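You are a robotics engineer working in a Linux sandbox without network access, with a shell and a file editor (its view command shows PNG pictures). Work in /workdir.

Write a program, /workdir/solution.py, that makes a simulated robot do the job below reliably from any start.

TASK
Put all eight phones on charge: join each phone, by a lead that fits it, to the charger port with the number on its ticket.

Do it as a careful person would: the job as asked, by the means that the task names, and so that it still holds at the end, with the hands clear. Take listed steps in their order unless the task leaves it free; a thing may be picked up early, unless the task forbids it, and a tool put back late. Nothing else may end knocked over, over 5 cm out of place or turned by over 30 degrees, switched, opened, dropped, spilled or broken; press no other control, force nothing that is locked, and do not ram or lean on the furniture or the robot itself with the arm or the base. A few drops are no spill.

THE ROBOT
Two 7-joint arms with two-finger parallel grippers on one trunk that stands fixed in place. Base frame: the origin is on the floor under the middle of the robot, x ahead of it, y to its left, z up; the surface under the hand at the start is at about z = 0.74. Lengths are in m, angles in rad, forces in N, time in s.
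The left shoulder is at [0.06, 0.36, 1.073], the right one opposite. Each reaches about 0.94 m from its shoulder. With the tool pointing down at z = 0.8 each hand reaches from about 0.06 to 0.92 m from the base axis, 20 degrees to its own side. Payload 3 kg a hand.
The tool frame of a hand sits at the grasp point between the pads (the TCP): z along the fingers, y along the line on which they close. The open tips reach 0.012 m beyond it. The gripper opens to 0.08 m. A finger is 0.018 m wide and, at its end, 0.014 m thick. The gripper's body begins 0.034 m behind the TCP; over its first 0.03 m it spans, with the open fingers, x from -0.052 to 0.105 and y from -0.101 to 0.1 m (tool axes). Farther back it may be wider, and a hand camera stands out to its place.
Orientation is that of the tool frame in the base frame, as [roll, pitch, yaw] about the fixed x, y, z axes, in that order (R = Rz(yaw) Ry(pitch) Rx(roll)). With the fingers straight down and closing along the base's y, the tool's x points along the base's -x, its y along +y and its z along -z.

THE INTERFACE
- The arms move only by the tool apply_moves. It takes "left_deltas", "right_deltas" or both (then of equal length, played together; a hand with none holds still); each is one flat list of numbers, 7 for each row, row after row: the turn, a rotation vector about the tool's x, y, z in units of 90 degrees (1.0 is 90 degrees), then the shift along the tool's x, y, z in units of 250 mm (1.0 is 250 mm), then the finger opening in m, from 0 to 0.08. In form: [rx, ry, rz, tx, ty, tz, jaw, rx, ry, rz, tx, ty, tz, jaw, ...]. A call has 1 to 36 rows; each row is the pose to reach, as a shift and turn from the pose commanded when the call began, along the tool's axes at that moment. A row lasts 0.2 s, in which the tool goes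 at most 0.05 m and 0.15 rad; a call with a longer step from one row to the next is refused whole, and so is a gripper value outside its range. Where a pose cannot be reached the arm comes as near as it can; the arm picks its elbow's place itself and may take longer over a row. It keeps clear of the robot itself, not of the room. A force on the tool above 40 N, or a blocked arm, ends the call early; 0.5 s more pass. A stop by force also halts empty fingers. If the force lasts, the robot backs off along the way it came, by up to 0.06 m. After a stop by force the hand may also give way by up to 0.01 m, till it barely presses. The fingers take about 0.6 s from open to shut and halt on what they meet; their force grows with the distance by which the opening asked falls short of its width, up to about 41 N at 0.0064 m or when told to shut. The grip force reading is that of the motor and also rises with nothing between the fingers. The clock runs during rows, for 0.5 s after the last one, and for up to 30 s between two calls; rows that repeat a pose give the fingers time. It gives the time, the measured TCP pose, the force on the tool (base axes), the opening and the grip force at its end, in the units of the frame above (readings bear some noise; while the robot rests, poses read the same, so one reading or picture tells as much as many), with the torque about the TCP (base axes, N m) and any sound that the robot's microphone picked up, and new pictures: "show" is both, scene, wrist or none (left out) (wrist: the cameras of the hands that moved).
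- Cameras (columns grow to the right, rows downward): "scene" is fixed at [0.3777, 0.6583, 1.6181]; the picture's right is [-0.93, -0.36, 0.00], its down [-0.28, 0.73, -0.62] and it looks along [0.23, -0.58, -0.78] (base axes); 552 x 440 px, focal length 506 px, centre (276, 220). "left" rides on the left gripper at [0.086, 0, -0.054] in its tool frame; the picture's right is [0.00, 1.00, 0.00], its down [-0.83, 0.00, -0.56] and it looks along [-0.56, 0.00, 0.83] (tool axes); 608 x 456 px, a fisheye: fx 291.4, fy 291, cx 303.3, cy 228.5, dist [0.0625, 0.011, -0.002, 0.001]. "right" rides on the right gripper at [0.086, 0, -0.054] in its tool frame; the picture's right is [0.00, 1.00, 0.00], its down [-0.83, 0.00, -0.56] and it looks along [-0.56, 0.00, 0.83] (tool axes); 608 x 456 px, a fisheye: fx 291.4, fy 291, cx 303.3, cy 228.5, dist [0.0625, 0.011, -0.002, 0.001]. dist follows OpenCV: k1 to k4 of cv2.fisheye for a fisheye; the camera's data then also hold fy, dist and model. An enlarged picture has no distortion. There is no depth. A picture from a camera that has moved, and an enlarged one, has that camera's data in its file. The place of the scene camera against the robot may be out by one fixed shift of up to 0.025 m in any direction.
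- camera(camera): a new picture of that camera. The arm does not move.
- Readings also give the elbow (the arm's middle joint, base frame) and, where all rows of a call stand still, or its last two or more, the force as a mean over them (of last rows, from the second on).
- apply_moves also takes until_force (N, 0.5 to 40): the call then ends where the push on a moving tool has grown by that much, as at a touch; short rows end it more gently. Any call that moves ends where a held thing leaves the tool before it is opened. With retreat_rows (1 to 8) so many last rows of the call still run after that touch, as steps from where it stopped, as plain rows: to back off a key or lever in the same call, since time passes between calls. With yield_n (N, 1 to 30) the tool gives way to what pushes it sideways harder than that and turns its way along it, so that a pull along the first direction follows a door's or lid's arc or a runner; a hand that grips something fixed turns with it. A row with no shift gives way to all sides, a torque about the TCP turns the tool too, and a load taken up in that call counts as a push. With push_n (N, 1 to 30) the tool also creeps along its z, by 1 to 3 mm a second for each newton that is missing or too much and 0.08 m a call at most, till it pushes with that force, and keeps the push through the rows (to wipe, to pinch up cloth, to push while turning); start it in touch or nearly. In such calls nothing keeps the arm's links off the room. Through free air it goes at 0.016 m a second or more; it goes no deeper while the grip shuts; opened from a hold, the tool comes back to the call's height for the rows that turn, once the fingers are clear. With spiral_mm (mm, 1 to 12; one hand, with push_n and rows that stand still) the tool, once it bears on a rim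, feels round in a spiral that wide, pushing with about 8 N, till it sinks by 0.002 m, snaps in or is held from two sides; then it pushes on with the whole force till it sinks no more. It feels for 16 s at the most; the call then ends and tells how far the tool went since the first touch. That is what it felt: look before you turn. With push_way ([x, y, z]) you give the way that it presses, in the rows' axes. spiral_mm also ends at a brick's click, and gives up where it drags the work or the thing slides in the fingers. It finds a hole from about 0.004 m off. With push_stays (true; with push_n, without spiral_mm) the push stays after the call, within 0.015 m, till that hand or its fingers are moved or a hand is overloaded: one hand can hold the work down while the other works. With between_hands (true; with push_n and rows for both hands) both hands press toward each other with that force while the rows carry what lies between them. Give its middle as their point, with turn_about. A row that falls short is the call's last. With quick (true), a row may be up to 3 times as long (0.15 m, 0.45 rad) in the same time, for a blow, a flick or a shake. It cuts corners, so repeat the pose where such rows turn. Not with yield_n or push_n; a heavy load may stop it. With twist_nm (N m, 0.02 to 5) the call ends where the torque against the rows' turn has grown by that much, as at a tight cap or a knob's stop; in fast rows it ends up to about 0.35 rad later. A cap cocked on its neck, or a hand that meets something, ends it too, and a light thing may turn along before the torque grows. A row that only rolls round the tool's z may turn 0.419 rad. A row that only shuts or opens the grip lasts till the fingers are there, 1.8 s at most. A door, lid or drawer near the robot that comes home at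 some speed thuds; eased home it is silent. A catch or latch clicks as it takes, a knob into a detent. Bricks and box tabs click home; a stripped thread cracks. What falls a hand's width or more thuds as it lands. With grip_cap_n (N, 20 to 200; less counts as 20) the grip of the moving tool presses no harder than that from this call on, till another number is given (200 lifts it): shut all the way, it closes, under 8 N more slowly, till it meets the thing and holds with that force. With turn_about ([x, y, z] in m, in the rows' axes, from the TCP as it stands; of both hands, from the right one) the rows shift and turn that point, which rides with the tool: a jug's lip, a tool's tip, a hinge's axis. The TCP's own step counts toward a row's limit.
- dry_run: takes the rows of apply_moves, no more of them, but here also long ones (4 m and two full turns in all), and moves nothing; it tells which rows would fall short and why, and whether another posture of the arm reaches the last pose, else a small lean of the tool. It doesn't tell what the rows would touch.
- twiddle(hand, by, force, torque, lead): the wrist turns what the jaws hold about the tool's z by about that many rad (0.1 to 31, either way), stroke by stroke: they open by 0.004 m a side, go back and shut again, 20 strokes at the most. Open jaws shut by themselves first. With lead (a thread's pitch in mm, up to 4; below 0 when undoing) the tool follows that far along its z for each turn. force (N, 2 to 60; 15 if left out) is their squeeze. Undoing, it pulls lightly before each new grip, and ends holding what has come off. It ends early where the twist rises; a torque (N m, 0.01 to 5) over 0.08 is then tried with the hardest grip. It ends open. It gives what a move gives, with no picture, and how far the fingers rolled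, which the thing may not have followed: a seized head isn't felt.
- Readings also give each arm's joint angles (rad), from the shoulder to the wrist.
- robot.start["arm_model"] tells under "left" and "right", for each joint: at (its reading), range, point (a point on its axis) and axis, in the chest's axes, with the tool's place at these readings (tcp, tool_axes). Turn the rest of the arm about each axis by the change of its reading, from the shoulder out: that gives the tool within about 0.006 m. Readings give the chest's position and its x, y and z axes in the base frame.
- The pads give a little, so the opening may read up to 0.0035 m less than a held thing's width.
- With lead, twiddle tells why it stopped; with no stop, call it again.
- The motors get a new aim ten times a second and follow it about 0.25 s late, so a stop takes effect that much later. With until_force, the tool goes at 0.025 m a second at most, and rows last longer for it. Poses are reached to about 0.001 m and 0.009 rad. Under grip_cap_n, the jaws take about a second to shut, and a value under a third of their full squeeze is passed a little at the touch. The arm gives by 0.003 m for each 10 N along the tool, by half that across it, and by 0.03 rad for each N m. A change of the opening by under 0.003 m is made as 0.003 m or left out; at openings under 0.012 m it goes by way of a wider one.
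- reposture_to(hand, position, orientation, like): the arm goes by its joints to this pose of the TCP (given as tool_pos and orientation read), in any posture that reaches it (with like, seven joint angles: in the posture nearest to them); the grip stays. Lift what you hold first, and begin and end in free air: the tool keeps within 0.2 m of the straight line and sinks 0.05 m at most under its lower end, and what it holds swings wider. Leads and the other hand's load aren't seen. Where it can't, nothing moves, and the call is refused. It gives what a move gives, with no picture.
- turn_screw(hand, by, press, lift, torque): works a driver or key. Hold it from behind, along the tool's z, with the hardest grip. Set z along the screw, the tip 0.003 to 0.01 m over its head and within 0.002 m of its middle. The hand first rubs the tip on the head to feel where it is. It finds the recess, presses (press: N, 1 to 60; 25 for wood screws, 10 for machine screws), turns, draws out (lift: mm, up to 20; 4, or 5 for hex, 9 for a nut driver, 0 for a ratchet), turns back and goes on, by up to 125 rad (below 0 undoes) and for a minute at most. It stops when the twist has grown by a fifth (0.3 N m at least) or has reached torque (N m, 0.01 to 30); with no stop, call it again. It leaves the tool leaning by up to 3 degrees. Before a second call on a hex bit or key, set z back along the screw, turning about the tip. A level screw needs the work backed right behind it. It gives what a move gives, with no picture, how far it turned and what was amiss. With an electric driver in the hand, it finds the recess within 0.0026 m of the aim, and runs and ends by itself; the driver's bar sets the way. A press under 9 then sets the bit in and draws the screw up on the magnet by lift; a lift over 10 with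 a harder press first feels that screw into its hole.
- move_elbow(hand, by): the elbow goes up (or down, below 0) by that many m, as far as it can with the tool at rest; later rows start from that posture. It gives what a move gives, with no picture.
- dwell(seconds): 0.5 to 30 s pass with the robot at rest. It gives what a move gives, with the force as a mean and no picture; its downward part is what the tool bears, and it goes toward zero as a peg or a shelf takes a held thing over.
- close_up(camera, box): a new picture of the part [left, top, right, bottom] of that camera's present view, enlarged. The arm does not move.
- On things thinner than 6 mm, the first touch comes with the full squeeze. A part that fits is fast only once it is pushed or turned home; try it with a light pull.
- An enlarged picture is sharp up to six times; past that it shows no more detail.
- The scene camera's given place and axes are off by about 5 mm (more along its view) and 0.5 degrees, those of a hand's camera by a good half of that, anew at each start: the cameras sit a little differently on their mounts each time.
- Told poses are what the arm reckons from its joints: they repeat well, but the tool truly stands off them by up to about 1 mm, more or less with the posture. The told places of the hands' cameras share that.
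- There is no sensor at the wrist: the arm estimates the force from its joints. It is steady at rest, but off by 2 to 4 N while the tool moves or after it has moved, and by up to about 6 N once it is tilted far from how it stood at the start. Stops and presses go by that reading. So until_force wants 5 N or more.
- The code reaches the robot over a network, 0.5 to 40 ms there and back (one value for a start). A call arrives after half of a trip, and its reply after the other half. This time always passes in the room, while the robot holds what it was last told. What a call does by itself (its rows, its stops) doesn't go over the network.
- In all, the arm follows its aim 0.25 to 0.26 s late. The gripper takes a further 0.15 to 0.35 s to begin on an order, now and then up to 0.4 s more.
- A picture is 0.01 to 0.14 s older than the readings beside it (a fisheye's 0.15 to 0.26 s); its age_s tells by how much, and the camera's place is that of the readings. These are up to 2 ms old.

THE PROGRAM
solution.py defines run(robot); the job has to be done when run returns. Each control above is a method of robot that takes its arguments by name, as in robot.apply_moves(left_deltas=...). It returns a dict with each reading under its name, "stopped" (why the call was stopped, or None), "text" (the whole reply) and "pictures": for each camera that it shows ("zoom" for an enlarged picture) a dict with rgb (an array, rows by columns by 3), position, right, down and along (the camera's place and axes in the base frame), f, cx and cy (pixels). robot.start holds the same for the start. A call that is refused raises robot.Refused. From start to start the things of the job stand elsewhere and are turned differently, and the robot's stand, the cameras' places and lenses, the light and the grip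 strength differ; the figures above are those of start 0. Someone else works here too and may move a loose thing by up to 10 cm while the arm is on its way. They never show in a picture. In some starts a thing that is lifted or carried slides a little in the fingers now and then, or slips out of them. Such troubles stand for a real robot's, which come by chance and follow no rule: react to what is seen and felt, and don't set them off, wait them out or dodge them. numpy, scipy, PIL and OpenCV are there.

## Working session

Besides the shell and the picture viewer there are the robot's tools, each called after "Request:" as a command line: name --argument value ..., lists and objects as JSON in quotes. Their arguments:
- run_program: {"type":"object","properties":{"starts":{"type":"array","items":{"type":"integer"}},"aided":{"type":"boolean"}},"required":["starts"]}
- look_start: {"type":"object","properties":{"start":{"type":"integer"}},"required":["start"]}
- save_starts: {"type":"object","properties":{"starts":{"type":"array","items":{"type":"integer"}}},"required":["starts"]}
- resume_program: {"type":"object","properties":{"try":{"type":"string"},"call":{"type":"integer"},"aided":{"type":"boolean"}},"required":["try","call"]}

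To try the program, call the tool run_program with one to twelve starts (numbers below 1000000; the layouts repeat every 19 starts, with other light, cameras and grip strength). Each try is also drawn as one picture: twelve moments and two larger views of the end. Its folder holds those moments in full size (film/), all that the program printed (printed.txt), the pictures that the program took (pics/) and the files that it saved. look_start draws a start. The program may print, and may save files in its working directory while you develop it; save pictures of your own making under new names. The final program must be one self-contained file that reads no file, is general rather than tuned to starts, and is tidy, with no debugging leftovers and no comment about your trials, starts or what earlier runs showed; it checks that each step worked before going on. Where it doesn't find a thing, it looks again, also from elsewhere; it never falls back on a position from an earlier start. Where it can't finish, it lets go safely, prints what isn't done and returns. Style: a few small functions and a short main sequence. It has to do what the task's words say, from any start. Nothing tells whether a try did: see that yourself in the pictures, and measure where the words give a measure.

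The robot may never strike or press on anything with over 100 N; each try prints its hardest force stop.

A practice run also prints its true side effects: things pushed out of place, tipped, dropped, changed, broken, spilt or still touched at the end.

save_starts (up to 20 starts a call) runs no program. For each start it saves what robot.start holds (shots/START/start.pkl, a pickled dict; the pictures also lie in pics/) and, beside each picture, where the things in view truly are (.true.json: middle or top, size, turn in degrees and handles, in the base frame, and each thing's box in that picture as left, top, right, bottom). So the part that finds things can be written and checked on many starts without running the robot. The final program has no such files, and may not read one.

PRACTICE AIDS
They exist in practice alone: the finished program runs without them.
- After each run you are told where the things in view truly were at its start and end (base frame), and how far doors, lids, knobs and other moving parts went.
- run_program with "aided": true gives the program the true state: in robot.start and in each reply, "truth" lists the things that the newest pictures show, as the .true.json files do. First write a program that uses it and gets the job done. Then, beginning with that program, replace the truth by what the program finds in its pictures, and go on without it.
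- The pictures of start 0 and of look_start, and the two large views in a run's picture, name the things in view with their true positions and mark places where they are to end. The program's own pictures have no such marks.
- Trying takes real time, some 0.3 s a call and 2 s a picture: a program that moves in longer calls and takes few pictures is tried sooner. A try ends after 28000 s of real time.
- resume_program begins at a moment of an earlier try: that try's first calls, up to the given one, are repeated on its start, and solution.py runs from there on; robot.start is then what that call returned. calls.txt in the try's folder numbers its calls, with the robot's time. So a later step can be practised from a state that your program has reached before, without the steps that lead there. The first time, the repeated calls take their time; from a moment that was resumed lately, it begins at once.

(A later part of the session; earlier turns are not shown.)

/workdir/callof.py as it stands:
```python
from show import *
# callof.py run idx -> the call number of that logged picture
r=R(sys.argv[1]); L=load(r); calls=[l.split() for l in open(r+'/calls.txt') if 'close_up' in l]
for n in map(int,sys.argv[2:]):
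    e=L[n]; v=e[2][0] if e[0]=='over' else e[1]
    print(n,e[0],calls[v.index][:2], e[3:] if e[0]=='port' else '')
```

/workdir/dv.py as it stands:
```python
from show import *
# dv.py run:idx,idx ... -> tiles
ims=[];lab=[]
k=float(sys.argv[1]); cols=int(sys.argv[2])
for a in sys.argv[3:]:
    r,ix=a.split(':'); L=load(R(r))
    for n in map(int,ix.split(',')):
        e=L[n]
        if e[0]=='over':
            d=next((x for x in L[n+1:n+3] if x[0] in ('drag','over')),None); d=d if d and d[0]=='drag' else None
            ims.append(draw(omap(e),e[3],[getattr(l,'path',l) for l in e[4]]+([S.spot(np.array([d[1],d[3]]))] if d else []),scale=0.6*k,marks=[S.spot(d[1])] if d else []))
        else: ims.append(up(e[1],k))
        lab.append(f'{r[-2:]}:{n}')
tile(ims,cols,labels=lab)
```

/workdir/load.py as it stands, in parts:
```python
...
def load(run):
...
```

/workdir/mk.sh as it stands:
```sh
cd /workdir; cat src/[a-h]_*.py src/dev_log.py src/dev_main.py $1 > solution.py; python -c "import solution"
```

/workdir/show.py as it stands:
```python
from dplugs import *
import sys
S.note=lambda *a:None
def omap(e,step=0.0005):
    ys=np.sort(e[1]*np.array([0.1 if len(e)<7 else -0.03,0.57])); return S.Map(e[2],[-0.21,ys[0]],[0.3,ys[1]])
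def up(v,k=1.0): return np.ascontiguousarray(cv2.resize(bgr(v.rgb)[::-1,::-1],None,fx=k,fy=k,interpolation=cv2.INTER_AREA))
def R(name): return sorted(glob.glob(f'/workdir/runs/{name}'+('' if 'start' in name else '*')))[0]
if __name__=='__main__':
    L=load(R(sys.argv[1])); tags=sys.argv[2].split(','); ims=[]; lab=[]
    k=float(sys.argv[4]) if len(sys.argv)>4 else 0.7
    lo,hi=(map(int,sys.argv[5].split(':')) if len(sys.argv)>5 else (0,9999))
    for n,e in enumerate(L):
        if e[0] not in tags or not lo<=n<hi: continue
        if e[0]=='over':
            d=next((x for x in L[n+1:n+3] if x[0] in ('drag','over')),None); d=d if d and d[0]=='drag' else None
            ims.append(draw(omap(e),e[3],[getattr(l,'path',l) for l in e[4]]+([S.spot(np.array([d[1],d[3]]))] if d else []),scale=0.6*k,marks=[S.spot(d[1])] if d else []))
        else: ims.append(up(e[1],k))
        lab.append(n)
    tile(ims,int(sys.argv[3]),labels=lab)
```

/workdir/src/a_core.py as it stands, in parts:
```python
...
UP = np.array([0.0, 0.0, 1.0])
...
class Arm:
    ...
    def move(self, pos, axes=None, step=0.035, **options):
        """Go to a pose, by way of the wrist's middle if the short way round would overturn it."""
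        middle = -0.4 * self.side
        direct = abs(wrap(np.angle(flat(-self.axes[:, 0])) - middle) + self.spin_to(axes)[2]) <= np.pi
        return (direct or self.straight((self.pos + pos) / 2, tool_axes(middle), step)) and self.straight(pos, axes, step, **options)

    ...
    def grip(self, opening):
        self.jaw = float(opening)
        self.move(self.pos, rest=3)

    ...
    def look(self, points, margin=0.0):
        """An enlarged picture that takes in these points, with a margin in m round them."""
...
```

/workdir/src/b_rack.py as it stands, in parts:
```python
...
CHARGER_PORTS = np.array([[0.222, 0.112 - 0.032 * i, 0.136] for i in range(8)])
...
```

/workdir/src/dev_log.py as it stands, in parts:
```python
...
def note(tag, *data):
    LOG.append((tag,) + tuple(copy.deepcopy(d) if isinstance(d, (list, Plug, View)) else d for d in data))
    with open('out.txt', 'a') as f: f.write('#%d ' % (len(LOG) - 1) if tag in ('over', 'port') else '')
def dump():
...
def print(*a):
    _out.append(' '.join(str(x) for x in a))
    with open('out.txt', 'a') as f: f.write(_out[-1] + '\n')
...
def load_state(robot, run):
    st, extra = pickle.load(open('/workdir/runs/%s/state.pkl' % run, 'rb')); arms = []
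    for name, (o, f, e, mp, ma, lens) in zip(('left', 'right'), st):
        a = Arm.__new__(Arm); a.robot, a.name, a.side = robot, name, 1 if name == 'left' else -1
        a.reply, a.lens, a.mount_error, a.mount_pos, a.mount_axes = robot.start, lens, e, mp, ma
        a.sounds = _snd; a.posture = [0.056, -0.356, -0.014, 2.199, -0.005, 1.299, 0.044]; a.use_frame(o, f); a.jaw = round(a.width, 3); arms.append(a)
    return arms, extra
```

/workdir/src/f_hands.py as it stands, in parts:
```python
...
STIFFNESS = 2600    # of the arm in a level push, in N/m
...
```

View /workdir/view/t.png

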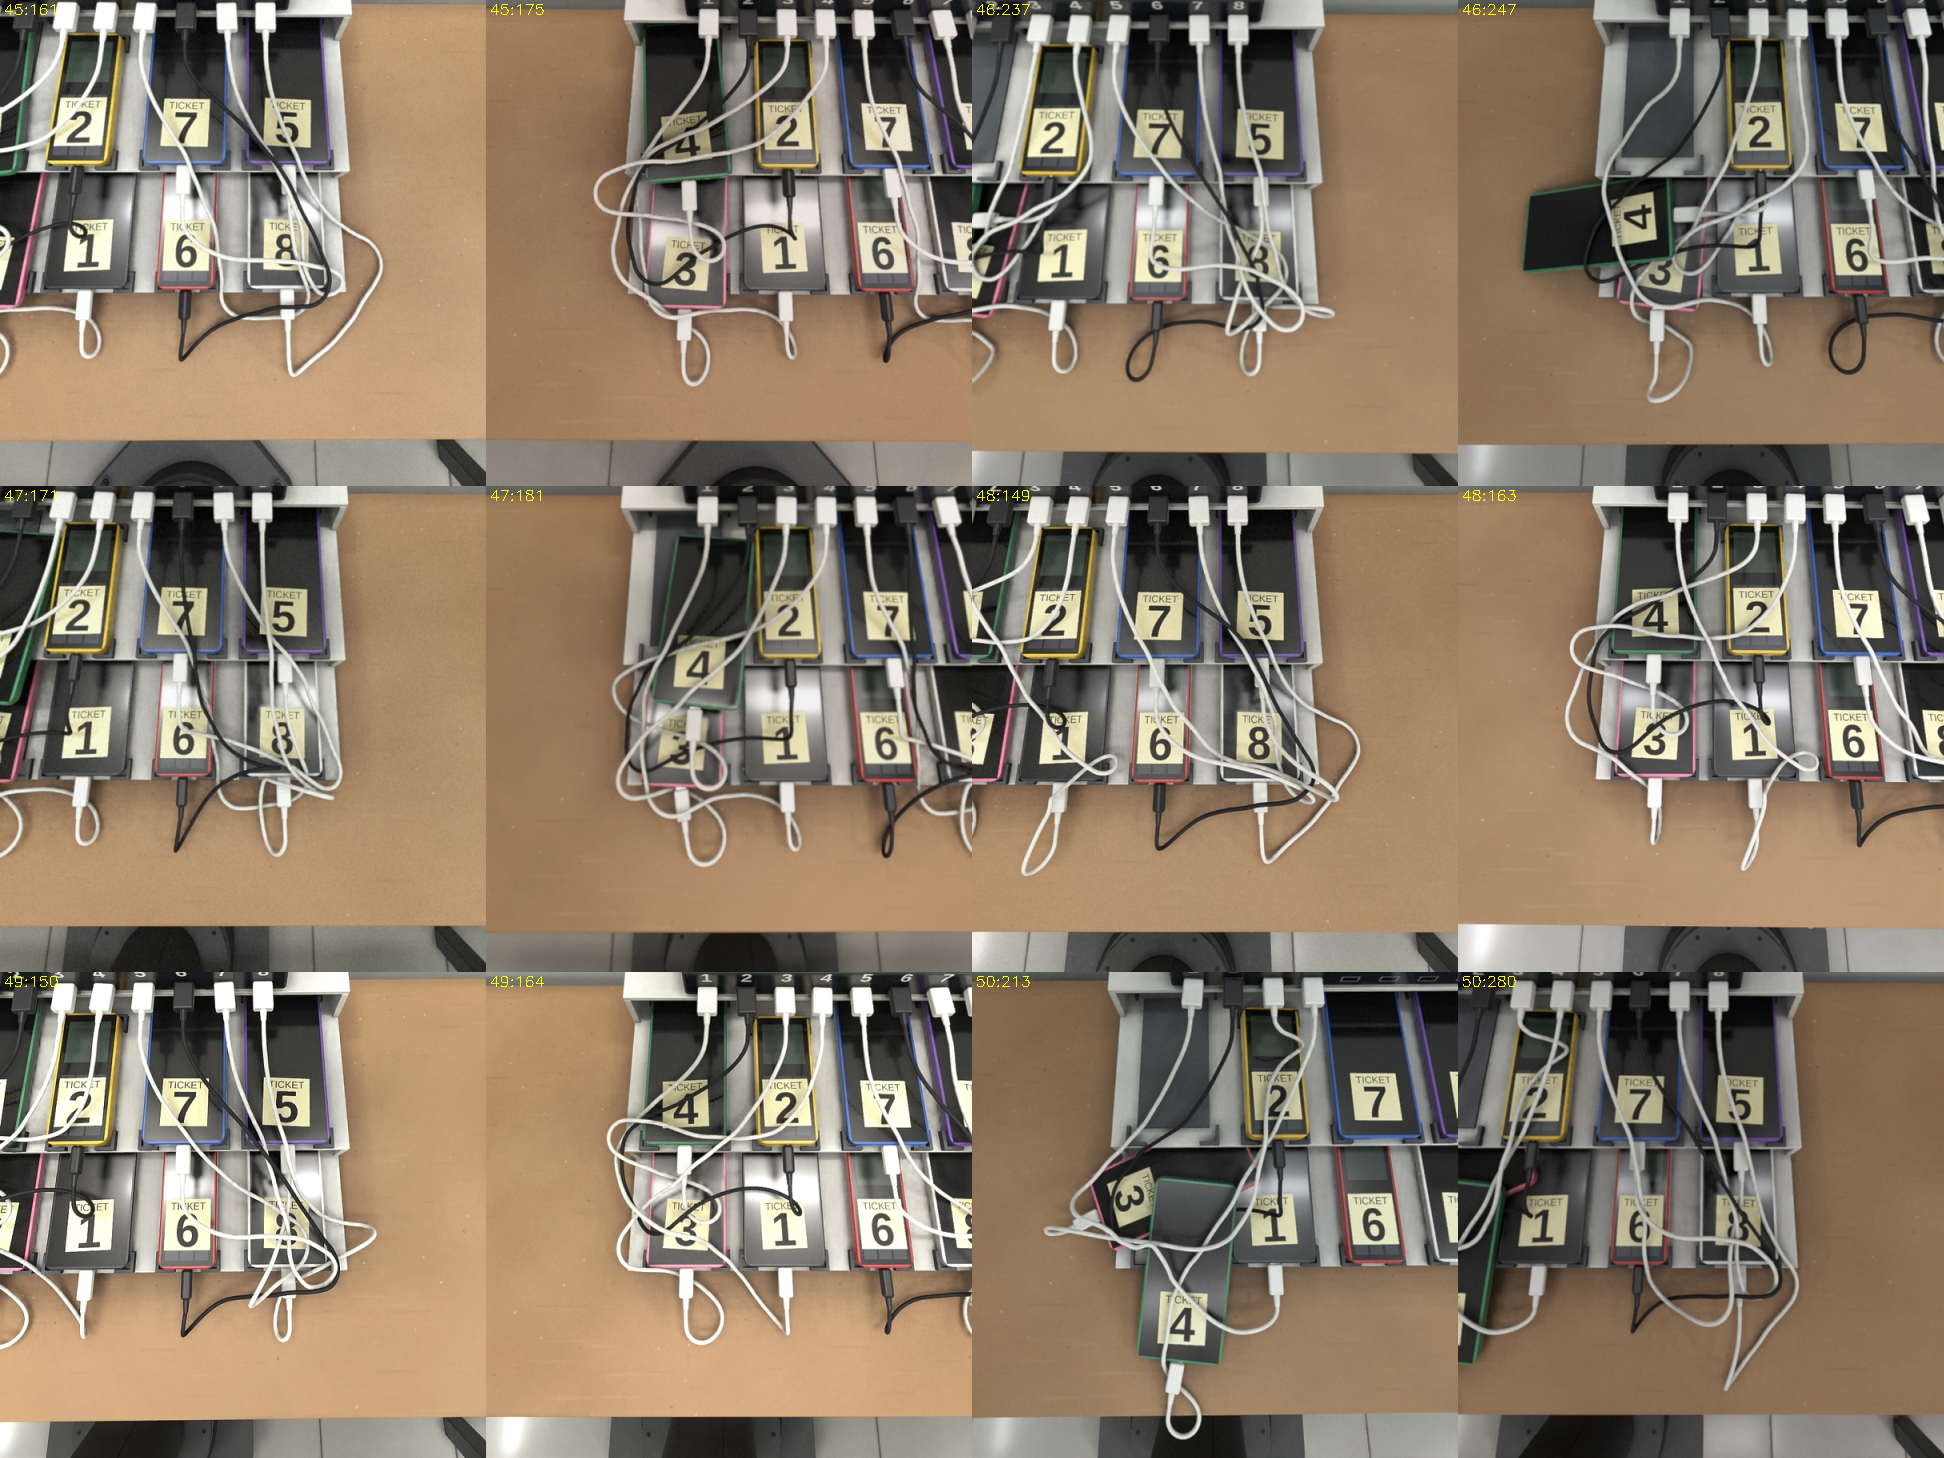

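```bash
cd /workdir && python - <<'E'
from show import *
for r,lo,hi in (('068_start45',50,60),('068_start47',54,64),('068_start46',82,94),('068_start50',62,73)):
    L=load(R(r)); print(r,[(n,L[n][0]) for n in range(lo,hi)])
E
python dv.py 0.6 5 068_start45:51,54,55,56,57 068_start47:55,58,59,60,61 068_start50:63,66,68,69,70 068_start46:85,87,89,91,92
```

```text
068_start45 [(50, 'done'), (51, 'glance'), (52, 'over'), (53, 'pair'), (54, 'hang'), (55, 'port'), (56, 'done'), (57, 'glance'), (58, 'top'), (59, 'g')]
068_start47 [(54, 'drag'), (55, 'glance'), (56, 'over'), (57, 'pair'), (58, 'hang'), (59, 'port'), (60, 'done'), (61, 'glance'), (62, 'top'), (63, 'g')]
068_start46 [(82, 'gap'), (83, 'over'), (84, 'pair'), (85, 'g'), (86, 'g'), (87, 'port'), (88, 'stuck'), (89, 'port'), (90, 'g'), (91, 'done'), (92, 'glance'), (93, 'top')]
068_start50 [(62, 'done'), (63, 'glance'), (64, 'over'), (65, 'pair'), (66, 'g'), (67, 'g'), (68, 'port'), (69, 'done'), (70, 'top'), (71, 'top'), (72, 'g')]
```

View /workdir/view/t.png

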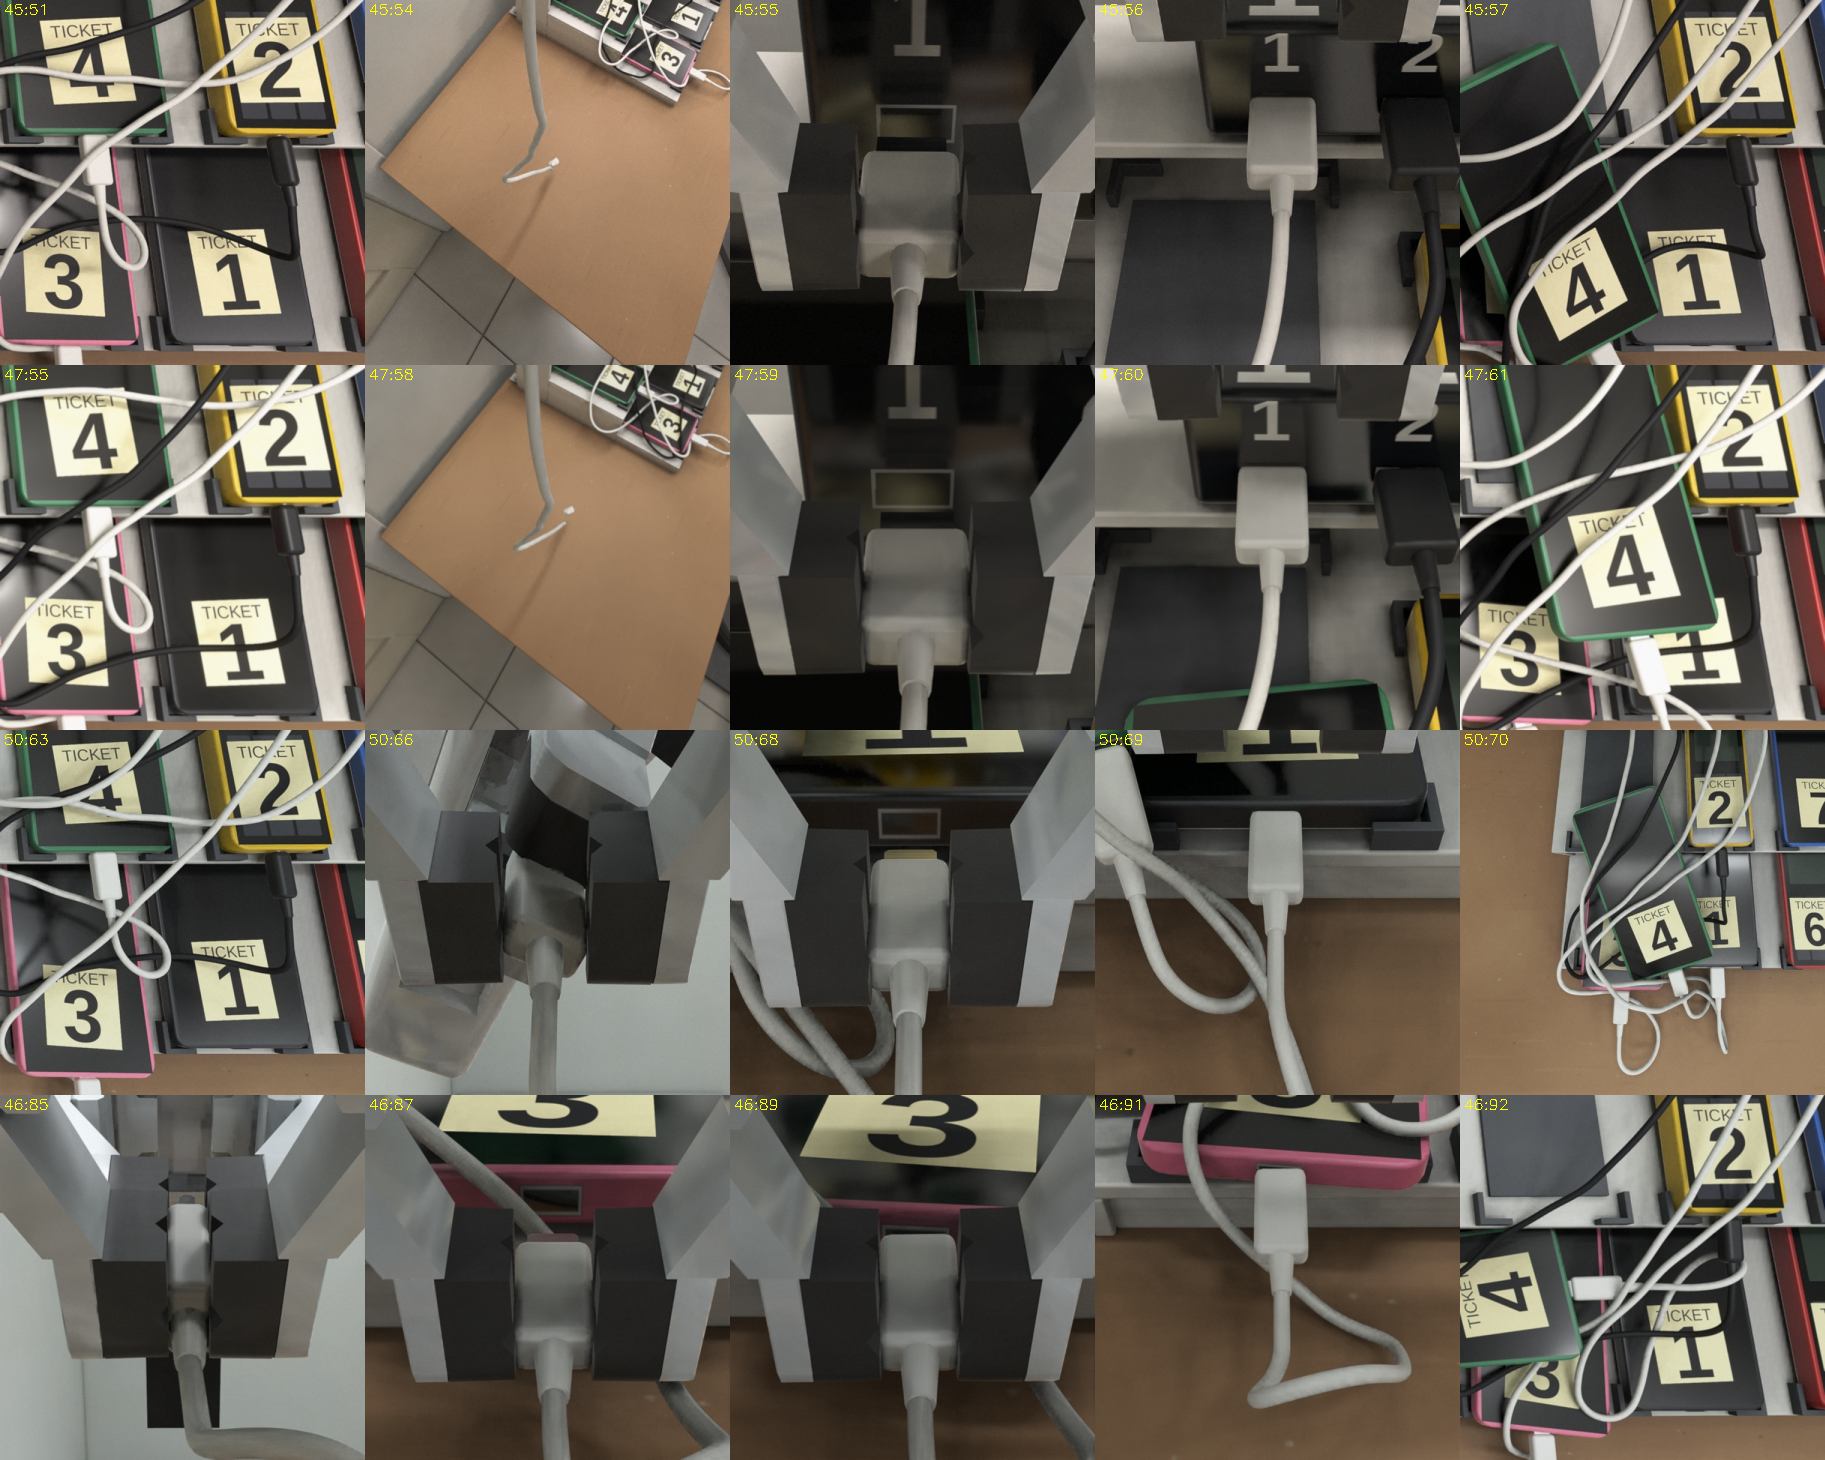

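```bash
cd /workdir && python callof.py 068_start45 54 55 56; python callof.py 068_start47 58 59 60; sed -n 280,300p runs/068_start45/calls.txt | cut -c1-220; grep -n -A8 '^#55 ' runs/068_start45/out.txt | cut -c1-200;  grep -n -A8 '^#59 ' runs/068_start47/out.txt | cut -c1-200; cat src/x_exp36.py src/x_help.py | head -80
```

```text
54 hang ['274', '390.2'] 
55 port ['278', '396.9'] (array([0.185 , 0.1119, 0.1452]), array([[-1.    , -0.001 ,  0.    ],
       [-0.001 ,  1.    , -0.0066],
       [ 0.    , -0.0066, -1.    ]]), array([-0.0068,  0.    ,  0.0096]), None)
56 done ['285', '406.6'] 
58 hang ['293', '414.0'] 
59 port ['297', '420.7'] (array([0.1853, 0.1121, 0.1443]), array([[-1.    ,  0.0013,  0.004 ],
       [ 0.0013,  1.    , -0.0036],
       [-0.004 , -0.0036, -1.    ]]), array([-0.007 , -0.    ,  0.0082]), None)
60 done ['304', '431.8'] 
280 400.0 s apply_moves
281 403.3 s apply_moves
282 404.2 s apply_moves
283 405.5 s apply_moves
284 406.6 s apply_moves
285 406.6 s close_up
286 409.4 s apply_moves
287 410.1 s apply_moves
288 410.1 s close_up
289 412.9 s apply_moves
290 412.9 s close_up
291 414.8 s apply_moves
292 414.8 s close_up
293 419.6 s apply_moves
294 421.6 s apply_moves
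295 422.9 s apply_moves
296 424.6 s apply_moves
297 424.6 s close_up
298 428.6 s apply_moves
299 431.7 s apply_moves
300 439.4 s apply_moves
98:#55 port lift 1.0 aside -1.3 score 0.44 0.0152
99-push 9 True [ 1.2 -0.   0.8] []
100-push 24 True [ 6.7 -0.2  0.4] ['heard: snap']
101-== in 1 0 407
102-glance [0.05 0.56 0.12 0.73]
103-tickets [-0.02  0.7   0.05  0.79] [(4, 0.92, array([-0.105, -0.012, -0.024,  0.451,  0.37 , -0.003])), (3, 0.69, array([-0.005, -0.012,  0.025,  0.559,  0.377, -0.072]))]
104-tickets [0.92 0.7  0.05 0.79] [(3, 0.53, array([ 0.109, -0.089,  0.043,  0.073,  0.072, -0.003]))]
105-PUT BACK 4 [-0.1049 -0.0125 -0.0243  0.4512  0.3699 -0.0027] True
106-at plug [-1.  -0.2  1.1]
104:#59 port lift -0.8 aside 0.7 score 0.54 0.0151
105-push 9 True [ 3.9 -0.2  0.1] []
106-push 24 True [10.2  0.   0.4] ['heard: snap']
107-== in 1 0 432
108-glance [0.02 0.65 0.16 0.37]
109-tickets [ 0.02  0.82 -0.11  0.81] [(4, 0.93, array([-0.06 , -0.025,  0.004,  0.085, -0.039, -0.028])), (3, 0.7, array([ 0.04 , -0.025,  0.053,  0.19 , -0.035, -0.003]))]
110-tickets [ 0.93  0.82 -0.11  0.81] [(3, 0.62, array([-0.003,  0.005,  0.001, -0.011, -0.063, -0.022]))]
111-PUT BACK 4 [-0.0601 -0.0254  0.0035  0.0854 -0.0391 -0.0275] True
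112-at plug [ 0.3 -0.   1.1]

def run(robot):
    arms, _ = load_state(robot, RUN_); arm = arms[SIDE_ < 0]
    phones = [Phone(Ticket(*t), s, p) for t, s, p in pickle.load(open('/workdir/runs/%s/phones.pkl' % RUN_, 'rb'))[SIDE_]]
    for ph in phones:
        for e in range(DONE_.get(ph.number, 0)): ph.seated[e] = True
    try:
        take_post(arm); print(all_in_place(arm, phones))
        mend(arm, phones); print([(p.number, p.seated, p.astray) for p in phones])
        rackview(arm)
    finally: dump()
RUN_, SIDE_, DONE_ = '053_start41', 1, {4: 2, 2: 2, 3: 2}

def overview(arm):
    arm.move(np.array([0.11, arm.side * 0.335, 0.39]), tool_axes(0, -0.35), rest=2)
    ys = np.sort(arm.side * np.array([0.12, 0.335, 0.55]))
    views = [arm.look([[x, y, 0] for x in xs for y in pair], 0.004) for xs in ((-0.2, 0.05), (0.05, 0.3)) for pair in (ys[:2], ys[1:])]
    m = Map(views, [-0.2, ys[0]], [0.3, ys[2]], 0.0005)
    plugs = [p for p in m.plugs() if p.score > 2]
    note('over', arm.side, views, plugs)
    return m, plugs

def rackview(arm):
    arm.move(np.array([0.12, arm.side * 0.1, 0.36]), tool_axes(0, -0.25), rest=2)
    note('rackview', arm.look([[x, arm.side * y, z] for x, z in ((-0.14, 0), (0.23, 0.14)) for y in (-0.06, 0.25)]))

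def take(arm, plug):
    arm.jaw = plug.kind.width + 0.009
    axes = tool_axes(plug.heading)
    arm.move(plug.pos * [1, 1, 0] + 0.16 * UP, axes)
    arm.move(plug.pos * [1, 1, 0] + 0.06 * UP, axes, rest=2)
    view = arm.look(plug.pos, 0.04)
    p = Map([view], plug.pos[:2] - 0.045, plug.pos[:2] + 0.045, 0.00025).refine(plug)
    note('close', view, p); print('close', p.kind.name, p.pos - plug.pos, p.heading - plug.heading, p.score)
    at = p.pos * [1, 1, 0] - 0.002 * p.axes[:, 0]
    arm.move(at + 0.024 * UP, tool_axes(p.heading))
    r = arm.move(at + 0.0128 * UP, tool_axes(p.heading), until_force=8, rest=1)
    arm.grip(0)
    print('grip', r['stopped'], arm.pos - at, arm.width, arm.force)
    tip = arm.axes.T @ (p.pos + (BODY + p.kind.tip) * p.axes[:, 0] - arm.pos)
    tip[1] = 0
    arm.shift(0.04 * UP, rest=1)
    note('hand', arm.look(arm.pos + arm.axes @ tip * 0.5, 0.025), p.kind, arm.pos, arm.axes, tip)
    return tip

def insert(arm, tip, port, name):
    axes = tool_axes()
    at = port - axes @ tip
    high = max(at[2] + 0.04, 0.11)
    arm.shift((high - arm.pos[2]) * UP)
    r = arm.move(np.array([at[0] - 0.015, at[1], high]), axes, step=0.03); print('carry', r['stopped'], arm.force)
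    r = arm.move(at - [0.008, 0, 0], axes, step=0.02, rest=2); print('stand', r['stopped'], arm.force)
    view = arm.look(port - [0.008, 0, 0], 0.022); seen, score = find_port(view, port, name)
    note('port', view, arm.pos, arm.axes, tip, port); print('port', seen - port, score)
    r = arm.move(at + [0.003, 0, 0], axes, until_force=6, step=0.005); print('touch', r['stopped'], arm.pos - at, arm.force)
    t = r['time']
    r = arm.shift(np.zeros(3), rest=1, push_n=24, push_way=(arm.axes.T @ [1, 0, 0]).tolist(), spiral_mm=3)
    print('push', r['stopped'], arm.pos - at, arm.force, r['time'] - t, [l for l in r['text'].split('\n') if 'heard' in l or 'went' in l])
    arm.shift([-0.001, 0, 0], rest=2); print('eased', arm.pos - at, arm.force)
    arm.grip(arm.width + 0.005); print('open', arm.width, arm.pos - at, arm.force)
    r = arm.shift([-0.003, 0, 0.05], step=0.02)
    note('done', arm.look(port - [0.02, 0, 0], 0.04))
    arm.shift([-0.02, 0, max(0.22 - arm.pos[2], 0)])

def near(plugs, name, x, y):
    return min((p for p in plugs if p.kind.name == name), key=lambda p: np.hypot(p.pos[0] - x, p.pos[1] - y))
```

```bash
cd /workdir && cat > src/x_exp37.py <<'E'

def peek(robot, arm, tag):
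    r = robot.camera(camera='scene')
    ph = [t for t in r.get('truth', []) if 'phone' in json.dumps(t, default=str)[:80] or 'usb c' in json.dumps(t, default=str)[:80]]
    if tag == 'start': print(json.dumps(r.get('truth', [])[:40], default=str)[:1500])
    print(tag, round(r['time'], 2), arm.pos, arm.force, arm.width, [(str(t.get('name'))[-12:], t.get('middle') or t.get('top')) for t in ph if (t.get('middle') or t.get('top'))[1] > YMIN_])
def run(robot):
    arms, _ = load_state(robot, RUN_); arm = arms[0]; arm.jaw = 0.0
    try:
        peek(robot, arm, 'start')
        arm.move(arm.pos + [min(arm.force[0], 0) / STIFFNESS, 0, 0], rest=1); peek(robot, arm, 'eased')
        arm.grip(arm.width + 0.004); peek(robot, arm, 'opened')
        arm.move(arm.pos + 0.045 * UP, step=0.02); peek(robot, arm, 'risen')
        note('done', arm.look(CHARGER_PORTS[0] - [0.02, 0, 0], 0.04))
    finally: dump()
RUN_, YMIN_ = '068_start45', 0.05
E
sh mk.sh src/x_exp37.py
```

```text
(no output)
```

Request:
resume_program --try "068_start45" --call 281 --aided true

```text
start 45: the program crashed; ended at 403 s after 1 calls; force stops 0; side effects: cs lead7 a is still touched; picture: runs/069_start45/film.png
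truly, at the start (base frame, m): short white lead middle [0.676, 0.291, 0.743]; white usb a plug middle [0.832, 0.325, 0.744], turned -84.0 degrees; white usb c plug middle [0.768, 0.286, 0.743], turned -85.0 degrees; short white lead middle [0.635, -0.35, 0.742]; white usb a plug middle [0.774, -0.273, 0.744], turned -65.0 degrees; white usb c plug middle [0.728, -0.329, 0.743], turned -69.0 degrees; short black lead middle [0.632, 0.405, 0.743]; black usb a plug middle [0.793, 0.414, 0.744], turned -91.0 degrees; black round plug middle [0.723, 0.384, 0.745], turned -93.0 degrees; short white lead middle [0.567, -0.393, 0.743]; white usb a plug middle [0.722, -0.369, 0.744], turned -81.0 degrees; white usb c plug middle [0.663, -0.403, 0.743], turned -86.0 degrees; short white lead middle [0.566, 0.379, 0.743]; white usb a plug middle [0.721, 0.345, 0.744], turned -104.0 degrees; white usb c plug middle [0.65, 0.331, 0.743], turned -106.0 degrees; short black lead middle [0.554, -0.25, 0.742]
truly, at the end (base frame, m): short white lead middle [0.621, 0.095, 0.802]; white usb a plug middle [0.785, 0.023, 0.876], turned -90.0 degrees; white usb c plug middle [0.561, 0.107, 0.769], turned -90.0 degrees; short white lead middle [0.635, -0.35, 0.742]; white usb a plug middle [0.774, -0.273, 0.744], turned -65.0 degrees; white usb c plug middle [0.728, -0.329, 0.743], turned -69.0 degrees; short black lead middle [0.67, 0.101, 0.808]; black usb a plug middle [0.785, 0.055, 0.876], turned -91.0 degrees; black round plug middle [0.663, 0.019, 0.822], turned -91.0 degrees; short white lead middle [0.567, -0.393, 0.743]; white usb a plug middle [0.722, -0.369, 0.744], turned -81.0 degrees; white usb c plug middle [0.663, -0.403, 0.743], turned -86.0 degrees; short white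 lead middle [0.685, 0.096, 0.822]; white usb a plug middle [0.785, -0.009, 0.876], turned -90.0 degrees; white usb c plug middle [0.662, 0.107, 0.819], turned -90.0 degrees; short black lead middle [0.554, -0.25, 0.742]
Traceback (most recent call last):
  File "solution.py", line 1736, in run
    peek(robot, arm, 'start')
    ~~~~^^^^^^^^^^^^^^^^^^^^^
  File "solution.py", line 1732, in peek
    print(tag, round(r['time'], 2), arm.pos, arm.force, arm.width, [(str(t.get('name'))[-12:], t.get('middle') or t.get('top')) for t in ph if (t.get('middle') or t.get('top'))[1] > YMIN_])
                     ~^^^^^^^^
KeyError: 'time'
```

```bash
cd /workdir && head -c 1500 runs/069_start45/out.txt; sed -i "s/round(r\['time'\], 2)/round(arm.reply['time'], 2)/" src/x_exp37.py && sh mk.sh src/x_exp37.py
```

```text
[{"name": "short white lead", "centre": [0.621, 0.095, 0.802], "corners": [[0.513, 0.081, 0.751], [0.765, 0.023, 0.876], [0.765, 0.023, 0.876], [0.582, 0.151, 0.787]], "top_z": 0.876}, {"name": "white usb a plug", "centre": [0.785, 0.023, 0.876], "size": [0.016, 0.008, 0.042], "yaw": -90.0, "tilt": 90, "foot_top_z": [0.872, 0.88]}, {"name": "white usb c plug", "centre": [0.561, 0.107, 0.769], "size": [0.012, 0.007, 0.04], "yaw": -90.0, "tilt": 93, "foot_top_z": [0.764, 0.773]}, {"name": "short white lead", "centre": [0.635, -0.35, 0.742], "corners": [[0.543, -0.386, 0.742], [0.552, -0.405, 0.742], [0.756, -0.281, 0.744], [0.756, -0.281, 0.744]], "top_z": 0.744}, {"name": "white usb a plug", "centre": [0.774, -0.273, 0.744], "size": [0.016, 0.008, 0.042], "yaw": -65.0, "tilt": 90, "foot_top_z": [0.74, 0.749]}, {"name": "white usb c plug", "centre": [0.728, -0.329, 0.743], "size": [0.012, 0.007, 0.04], "yaw": -69.0, "tilt": 90, "foot_top_z": [0.74, 0.747]}, {"name": "short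 black lead", "centre": [0.67, 0.101, 0.808], "corners": [[0.624, 0.151, 0.773], [0.618, 0.015, 0.809], [0.765, 0.055, 0.875], [0.699, 0.165, 0.809]], "top_z": 0.875}, {"name": "black usb a plug", "centre": [0.785, 0.055, 0.876], "size": [0.016, 0.008, 0.042], "yaw": -91.0, "tilt": 91, "foot_top_z": [0.871, 0.88]}, {"name": "black round plug", "centre": [0.663, 0.019, 0.822], "size": [0.01, 0.01, 0.042], "yaw": -91.0, "tilt": 89, "foot_top_z": [0.815, 0.83]}, {"name": "short white lead", "centre": [0.567, -0.3
```

Request:
resume_program --try "068_start45" --call 281 --aided true

```text
start 45: the program crashed; ended at 403 s after 1 calls; force stops 0; side effects: cs lead7 a is still touched; picture: runs/070_start45/film.png
truly, at the start (base frame, m): short white lead middle [0.676, 0.291, 0.743]; white usb a plug middle [0.832, 0.325, 0.744], turned -84.0 degrees; white usb c plug middle [0.768, 0.286, 0.743], turned -85.0 degrees; short white lead middle [0.635, -0.35, 0.742]; white usb a plug middle [0.774, -0.273, 0.744], turned -65.0 degrees; white usb c plug middle [0.728, -0.329, 0.743], turned -69.0 degrees; short black lead middle [0.632, 0.405, 0.743]; black usb a plug middle [0.793, 0.414, 0.744], turned -91.0 degrees; black round plug middle [0.723, 0.384, 0.745], turned -93.0 degrees; short white lead middle [0.567, -0.393, 0.743]; white usb a plug middle [0.722, -0.369, 0.744], turned -81.0 degrees; white usb c plug middle [0.663, -0.403, 0.743], turned -86.0 degrees; short white lead middle [0.566, 0.379, 0.743]; white usb a plug middle [0.721, 0.345, 0.744], turned -104.0 degrees; white usb c plug middle [0.65, 0.331, 0.743], turned -106.0 degrees; short black lead middle [0.554, -0.25, 0.742]
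truly, at the end (base frame, m): short white lead middle [0.621, 0.095, 0.802]; white usb a plug middle [0.785, 0.023, 0.876], turned -90.0 degrees; white usb c plug middle [0.561, 0.107, 0.769], turned -90.0 degrees; short white lead middle [0.635, -0.35, 0.742]; white usb a plug middle [0.774, -0.273, 0.744], turned -65.0 degrees; white usb c plug middle [0.728, -0.329, 0.743], turned -69.0 degrees; short black lead middle [0.67, 0.101, 0.808]; black usb a plug middle [0.785, 0.055, 0.876], turned -91.0 degrees; black round plug middle [0.663, 0.019, 0.822], turned -91.0 degrees; short white lead middle [0.567, -0.393, 0.743]; white usb a plug middle [0.722, -0.369, 0.744], turned -81.0 degrees; white usb c plug middle [0.663, -0.403, 0.743], turned -86.0 degrees; short white lead middle [0.685, 0.096, 0.822]; white usb a plug middle [0.785, -0.009, 0.876], turned -90.0 degrees; white usb c plug middle [0.662, 0.107, 0.819], turned -90.0 degrees; short black lead middle [0.554, -0.25, 0.742]
Traceback (most recent call last):
  File "solution.py", line 1736, in run
    peek(robot, arm, 'start')
    ~~~~^^^^^^^^^^^^^^^^^^^^^
  File "solution.py", line 1732, in peek
    print(tag, round(arm.reply['time'], 2), arm.pos, arm.force, arm.width, [(str(t.get('name'))[-12:], t.get('middle') or t.get('top')) for t in ph if (t.get('middle') or t.get('top'))[1] > YMIN_])
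                                                                                                                                                       ~~~~~~~~~~~~~~~~~~~~~~~~~~~~~~~~~^^^
TypeError: 'NoneType' object is not subscriptable
```

```bash
cd /workdir && tail -n +2 runs/070_start45/out.txt | cut -c1-500
```

```text
(no output)
```

```bash
cd /workdir && cat > src/x_exp37.py <<'E'

def peek(robot, arm, tag):
    r = robot.camera(camera='scene')
    ts = [t for t in r.get('truth', []) if 'centre' in t and t['centre'][1] > YMIN_ and ('phone' in t['name'] or 'usb c' in t['name'])]
    if tag == 'start': print(sorted({t['name'] for t in r['truth']}))
    print(tag, round(arm.reply['time'], 2), arm.pos, arm.force.round(1), arm.width, [(t['name'][-8:], t['centre'], t.get('yaw'), t.get('tilt')) for t in ts])
def run(robot):
    arms, _ = load_state(robot, RUN_); arm = arms[0]; arm.jaw = 0.0
    try:
        peek(robot, arm, 'start')
        arm.move(arm.pos + [min(arm.force[0], 0) / STIFFNESS, 0, 0], rest=1); peek(robot, arm, 'eased')
        arm.grip(arm.width + 0.004); peek(robot, arm, 'opened')
        arm.move(arm.pos + 0.045 * UP, step=0.02); peek(robot, arm, 'risen')
        note('done', arm.look(CHARGER_PORTS[0] - [0.02, 0, 0], 0.04))
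    finally: dump()
RUN_, YMIN_ = '068_start45', 0.05
E
sh mk.sh src/x_exp37.py
```

```text
(no output)
```

Request:
resume_program --try "068_start45" --call 281 --aided true

```text
start 45: the program ran to its end; ended at 407 s after 8 calls; force stops 0; side effects: none; picture: runs/071_start45/film.png
truly, at the start (base frame, m): short white lead middle [0.676, 0.291, 0.743]; white usb a plug middle [0.832, 0.325, 0.744], turned -84.0 degrees; white usb c plug middle [0.768, 0.286, 0.743], turned -85.0 degrees; short white lead middle [0.635, -0.35, 0.742]; white usb a plug middle [0.774, -0.273, 0.744], turned -65.0 degrees; white usb c plug middle [0.728, -0.329, 0.743], turned -69.0 degrees; short black lead middle [0.632, 0.405, 0.743]; black usb a plug middle [0.793, 0.414, 0.744], turned -91.0 degrees; black round plug middle [0.723, 0.384, 0.745], turned -93.0 degrees; short white lead middle [0.567, -0.393, 0.743]; white usb a plug middle [0.722, -0.369, 0.744], turned -81.0 degrees; white usb c plug middle [0.663, -0.403, 0.743], turned -86.0 degrees; short white lead middle [0.566, 0.379, 0.743]; white usb a plug middle [0.721, 0.345, 0.744], turned -104.0 degrees; white usb c plug middle [0.65, 0.331, 0.743], turned -106.0 degrees; short black lead middle [0.554, -0.25, 0.742]
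truly, at the end (base frame, m): short white lead middle [0.622, 0.1, 0.808]; white usb a plug middle [0.785, 0.023, 0.876], turned -90.0 degrees; white usb c plug middle [0.561, 0.107, 0.769], turned -90.0 degrees; short white lead middle [0.635, -0.35, 0.742]; white usb a plug middle [0.774, -0.273, 0.744], turned -65.0 degrees; white usb c plug middle [0.728, -0.329, 0.743], turned -69.0 degrees; short black lead middle [0.635, 0.078, 0.813]; black usb a plug middle [0.785, 0.055, 0.876], turned -89.0 degrees; black round plug middle [0.663, 0.019, 0.822], turned -91.0 degrees; short white lead middle [0.567, -0.393, 0.743]; white usb a plug middle [0.722, -0.369, 0.744], turned -81.0 degrees; white usb c plug middle [0.663, -0.403, 0.743], turned -86.0 degrees; short white lead middle [0.623, 0.063, 0.808]; white usb a plug middle [0.785, -0.009, 0.876], turned -90.0 degrees; white usb c plug middle [0.566, 0.073, 0.778], turned -59.0 degrees; short black lead middle [0.554, -0.25, 0.742]
```

```bash
cd /workdir && cat runs/071_start45/out.txt | cut -c1-600
```

```text
['black round plug', 'black usb a plug', 'short black lead', 'short white lead', 'white usb a plug', 'white usb c plug']
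start 403.3 [0.201  0.1104 0.1454] [-2.9  2.9  2.7] 0.015 [('b c plug', [0.561, 0.107, 0.769], -90.0, 93), ('b c plug', [0.662, 0.107, 0.819], -90.0, 91)]
eased 404.2 [0.201  0.1104 0.1453] [1.4 1.8 1.9] 0.015 [('b c plug', [0.561, 0.107, 0.769], -90.0, 93), ('b c plug', [0.662, 0.107, 0.819], -90.0, 91)]
opened 405.6 [0.2008 0.1104 0.1457] [ 0.8  1.7 -0.5] 0.019 [('b c plug', [0.561, 0.107, 0.769], -91.0, 91), ('b c plug', [0.573, 0.083, 0.786], -65.0, 113)]
risen 406.7 [0.2001 0.1108 0.1898] [ 1.6  1.6 -1.3] 0.019 [('b c plug', [0.561, 0.107, 0.769], -90.0, 91), ('b c plug', [0.566, 0.073, 0.778], -59.0, 111)]
```

```bash
cd /workdir && cat > src/x_exp38.py <<'E'

def peek(robot, arm, tag):
    r = robot.camera(camera='scene')
    ts = [t for t in r.get('truth', []) if 'centre' in t and t['centre'][1] > YMIN_ and 'usb c' in t['name']]
    print(tag, round(arm.reply['time'], 2), arm.pos, arm.force.round(1), arm.width, arm.reply['left_gripper_force'], [(t['centre'], t.get('yaw'), t.get('tilt')) for t in ts])
def run(robot):
    arms, _ = load_state(robot, RUN_); arm = arms[0]; arm.jaw = 0.0
    try:
        peek(robot, arm, 'start'); w = arm.width
        arm.move(arm.pos + [min(arm.force[0], 0) / STIFFNESS, 0, 0], rest=1); peek(robot, arm, 'eased')
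        for d in (-0.008, -0.004, -0.001, 0.002, 0.005):
            arm.grip(w + d); peek(robot, arm, 'jaw %.3f' % d)
        arm.move(arm.pos + 0.045 * UP, step=0.02); peek(robot, arm, 'risen')
    finally: dump()
RUN_, YMIN_ = '068_start45', 0.05
E
sh mk.sh src/x_exp38.py
```

```text
(no output)
```

Request:
resume_program --try "068_start45" --call 281 --aided true

```text
start 45: the program ran to its end; ended at 412 s after 15 calls; force stops 0; side effects: none; picture: runs/072_start45/film.png
truly, at the start (base frame, m): short white lead middle [0.676, 0.291, 0.743]; white usb a plug middle [0.832, 0.325, 0.744], turned -84.0 degrees; white usb c plug middle [0.768, 0.286, 0.743], turned -85.0 degrees; short white lead middle [0.635, -0.35, 0.742]; white usb a plug middle [0.774, -0.273, 0.744], turned -65.0 degrees; white usb c plug middle [0.728, -0.329, 0.743], turned -69.0 degrees; short black lead middle [0.632, 0.405, 0.743]; black usb a plug middle [0.793, 0.414, 0.744], turned -91.0 degrees; black round plug middle [0.723, 0.384, 0.745], turned -93.0 degrees; short white lead middle [0.567, -0.393, 0.743]; white usb a plug middle [0.722, -0.369, 0.744], turned -81.0 degrees; white usb c plug middle [0.663, -0.403, 0.743], turned -86.0 degrees; short white lead middle [0.566, 0.379, 0.743]; white usb a plug middle [0.721, 0.345, 0.744], turned -104.0 degrees; white usb c plug middle [0.65, 0.331, 0.743], turned -106.0 degrees; short black lead middle [0.554, -0.25, 0.742]
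truly, at the end (base frame, m): short white lead middle [0.621, 0.095, 0.802]; white usb a plug middle [0.785, 0.023, 0.876], turned -90.0 degrees; white usb c plug middle [0.561, 0.107, 0.769], turned -90.0 degrees; short white lead middle [0.635, -0.35, 0.742]; white usb a plug middle [0.774, -0.273, 0.744], turned -65.0 degrees; white usb c plug middle [0.728, -0.329, 0.743], turned -69.0 degrees; short black lead middle [0.671, 0.1, 0.808]; black usb a plug middle [0.785, 0.054, 0.876], turned -88.0 degrees; black round plug middle [0.663, 0.019, 0.822], turned -91.0 degrees; short white lead middle [0.567, -0.393, 0.743]; white usb a plug middle [0.722, -0.369, 0.744], turned -81.0 degrees; white usb c plug middle [0.663, -0.403, 0.743], turned -86.0 degrees; short white lead middle [0.685, 0.096, 0.822]; white usb a plug middle [0.785, -0.009, 0.876], turned -90.0 degrees; white usb c plug middle [0.662, 0.107, 0.819], turned -90.0 degrees; short black lead middle [0.554, -0.25, 0.742]
```

```bash
cd /workdir && cat runs/072_start45/out.txt | cut -c1-600
```

```text
start 403.3 [0.201  0.1104 0.1454] [-2.9  2.9  2.7] 0.015 42.2 [([0.561, 0.107, 0.769], -90.0, 93), ([0.662, 0.107, 0.819], -90.0, 91)]
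eased 404.2 [0.201  0.1104 0.1453] [1.4 1.8 1.9] 0.015 41.7 [([0.561, 0.107, 0.769], -90.0, 93), ([0.662, 0.107, 0.819], -90.0, 91)]
jaw -0.008 405.6 [0.201  0.1104 0.1453] [1.4 1.7 1.8] 0.015 41.4 [([0.561, 0.107, 0.769], -90.0, 93), ([0.662, 0.107, 0.819], -90.0, 91)]
jaw -0.004 406.9 [0.201  0.1104 0.1453] [1.6 1.8 2.1] 0.0152 26.0 [([0.561, 0.107, 0.769], -90.0, 93), ([0.662, 0.107, 0.819], -90.0, 91)]
jaw -0.001 408.2 [0.201  0.1104 0.1453] [1.5 1.7 2.1] 0.0152 21.1 [([0.561, 0.107, 0.769], -90.0, 93), ([0.662, 0.107, 0.819], -90.0, 91)]
jaw 0.002 409.6 [0.2005 0.1104 0.1455] [1.1 1.5 1.2] 0.0168 0.1 [([0.561, 0.107, 0.769], -90.0, 93), ([0.662, 0.107, 0.819], -90.0, 91)]
jaw 0.005 410.9 [0.2005 0.1105 0.1454] [1.1 1.6 1. ] 0.0198 0.0 [([0.561, 0.107, 0.769], -90.0, 93), ([0.662, 0.107, 0.819], -90.0, 91)]
risen 412.1 [0.2    0.1107 0.1899] [ 0.5  2.5 -1. ] 0.0198 0.0 [([0.561, 0.107, 0.769], -90.0, 93), ([0.662, 0.107, 0.819], -90.0, 91)]
```

```bash
cd /workdir && cat > src/x_exp39.py <<'E'

def state(robot):
    r = robot.camera(camera='scene')
    return np.array([[*t['centre'], t['yaw'] / 1e3, t['tilt'] / 1e3] for t in r['truth'] if 'centre' in t and t['centre'][1] > 0.05 and 'usb c' in t['name']])
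def run(robot):
    arms, _ = load_state(robot, RUN_); arm = arms[0]; arm.jaw = 0.0
    try:
        w = arm.width; s = state(robot); print(s.tolist())
        arm.move(arm.pos + [min(arm.force[0], 0) / STIFFNESS, 0, 0], rest=1)
        for name, steps, n in PLAN_:
            for i in range(n):
                for d in steps: arm.grip(w + d)
                t = state(robot)
                if t.shape != s.shape or np.abs(t - s).max() > 0.0011: print(name, i, 'CHANGE', t.tolist())
                s = t
                arm.grip(0)
            print(name, 'done', n)
    finally: dump()
RUN_ = '068_start45'
PLAN_ = [('gentle', (-0.001, 0.002, 0.005), 15), ('two', (-0.001, 0.004), 15), ('abrupt', (0.004,), 15)]
E
sh mk.sh src/x_exp39.py
```

```text
(no output)
```

Request:
resume_program --try "068_start45" --call 281 --aided true

```text
start 45: the program ran to its end; ended at 612 s after 182 calls; force stops 0; side effects: cs lead7 a is still touched; picture: runs/073_start45/film.png
truly, at the start (base frame, m): short white lead middle [0.676, 0.291, 0.743]; white usb a plug middle [0.832, 0.325, 0.744], turned -84.0 degrees; white usb c plug middle [0.768, 0.286, 0.743], turned -85.0 degrees; short white lead middle [0.635, -0.35, 0.742]; white usb a plug middle [0.774, -0.273, 0.744], turned -65.0 degrees; white usb c plug middle [0.728, -0.329, 0.743], turned -69.0 degrees; short black lead middle [0.632, 0.405, 0.743]; black usb a plug middle [0.793, 0.414, 0.744], turned -91.0 degrees; black round plug middle [0.723, 0.384, 0.745], turned -93.0 degrees; short white lead middle [0.567, -0.393, 0.743]; white usb a plug middle [0.722, -0.369, 0.744], turned -81.0 degrees; white usb c plug middle [0.663, -0.403, 0.743], turned -86.0 degrees; short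 white lead middle [0.566, 0.379, 0.743]; white usb a plug middle [0.721, 0.345, 0.744], turned -104.0 degrees; white usb c plug middle [0.65, 0.331, 0.743], turned -106.0 degrees; short black lead middle [0.554, -0.25, 0.742]
truly, at the end (base frame, m): short white lead middle [0.613, 0.092, 0.806]; white usb a plug middle [0.785, 0.023, 0.876], turned -90.0 degrees; white usb c plug middle [0.561, 0.107, 0.769], turned -90.0 degrees; short white lead middle [0.635, -0.35, 0.742]; white usb a plug middle [0.774, -0.273, 0.744], turned -65.0 degrees; white usb c plug middle [0.728, -0.329, 0.743], turned -69.0 degrees; short black lead middle [0.645, 0.093, 0.817]; black usb a plug middle [0.784, 0.054, 0.876], turned -86.0 degrees; black round plug middle [0.663, 0.019, 0.822], turned -90.0 degrees; short white lead middle [0.567, -0.393, 0.743]; white usb a plug middle [0.722, -0.369, 0.744], turned -81.0 degrees; white usb c plug middle [0.663, -0.403, 0.743], turned -86.0 degrees; short white lead middle [0.622, 0.086, 0.813]; white usb a plug middle [0.785, -0.009, 0.876], turned -90.0 degrees; white usb c plug middle [0.555, 0.116, 0.778], turned -79.0 degrees; short black lead middle [0.554, -0.25, 0.742]
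```

```bash
cd /workdir && cat runs/073_start45/out.txt | cut -c1-300
```

```text
[[0.561, 0.107, 0.769, -0.09, 0.093], [0.662, 0.107, 0.819, -0.09, 0.091]]
gentle 10 CHANGE [[0.561, 0.107, 0.769, -0.09, 0.093], [0.555, 0.116, 0.778, -0.08, 0.107]]
gentle done 15
two done 15
abrupt done 15
```

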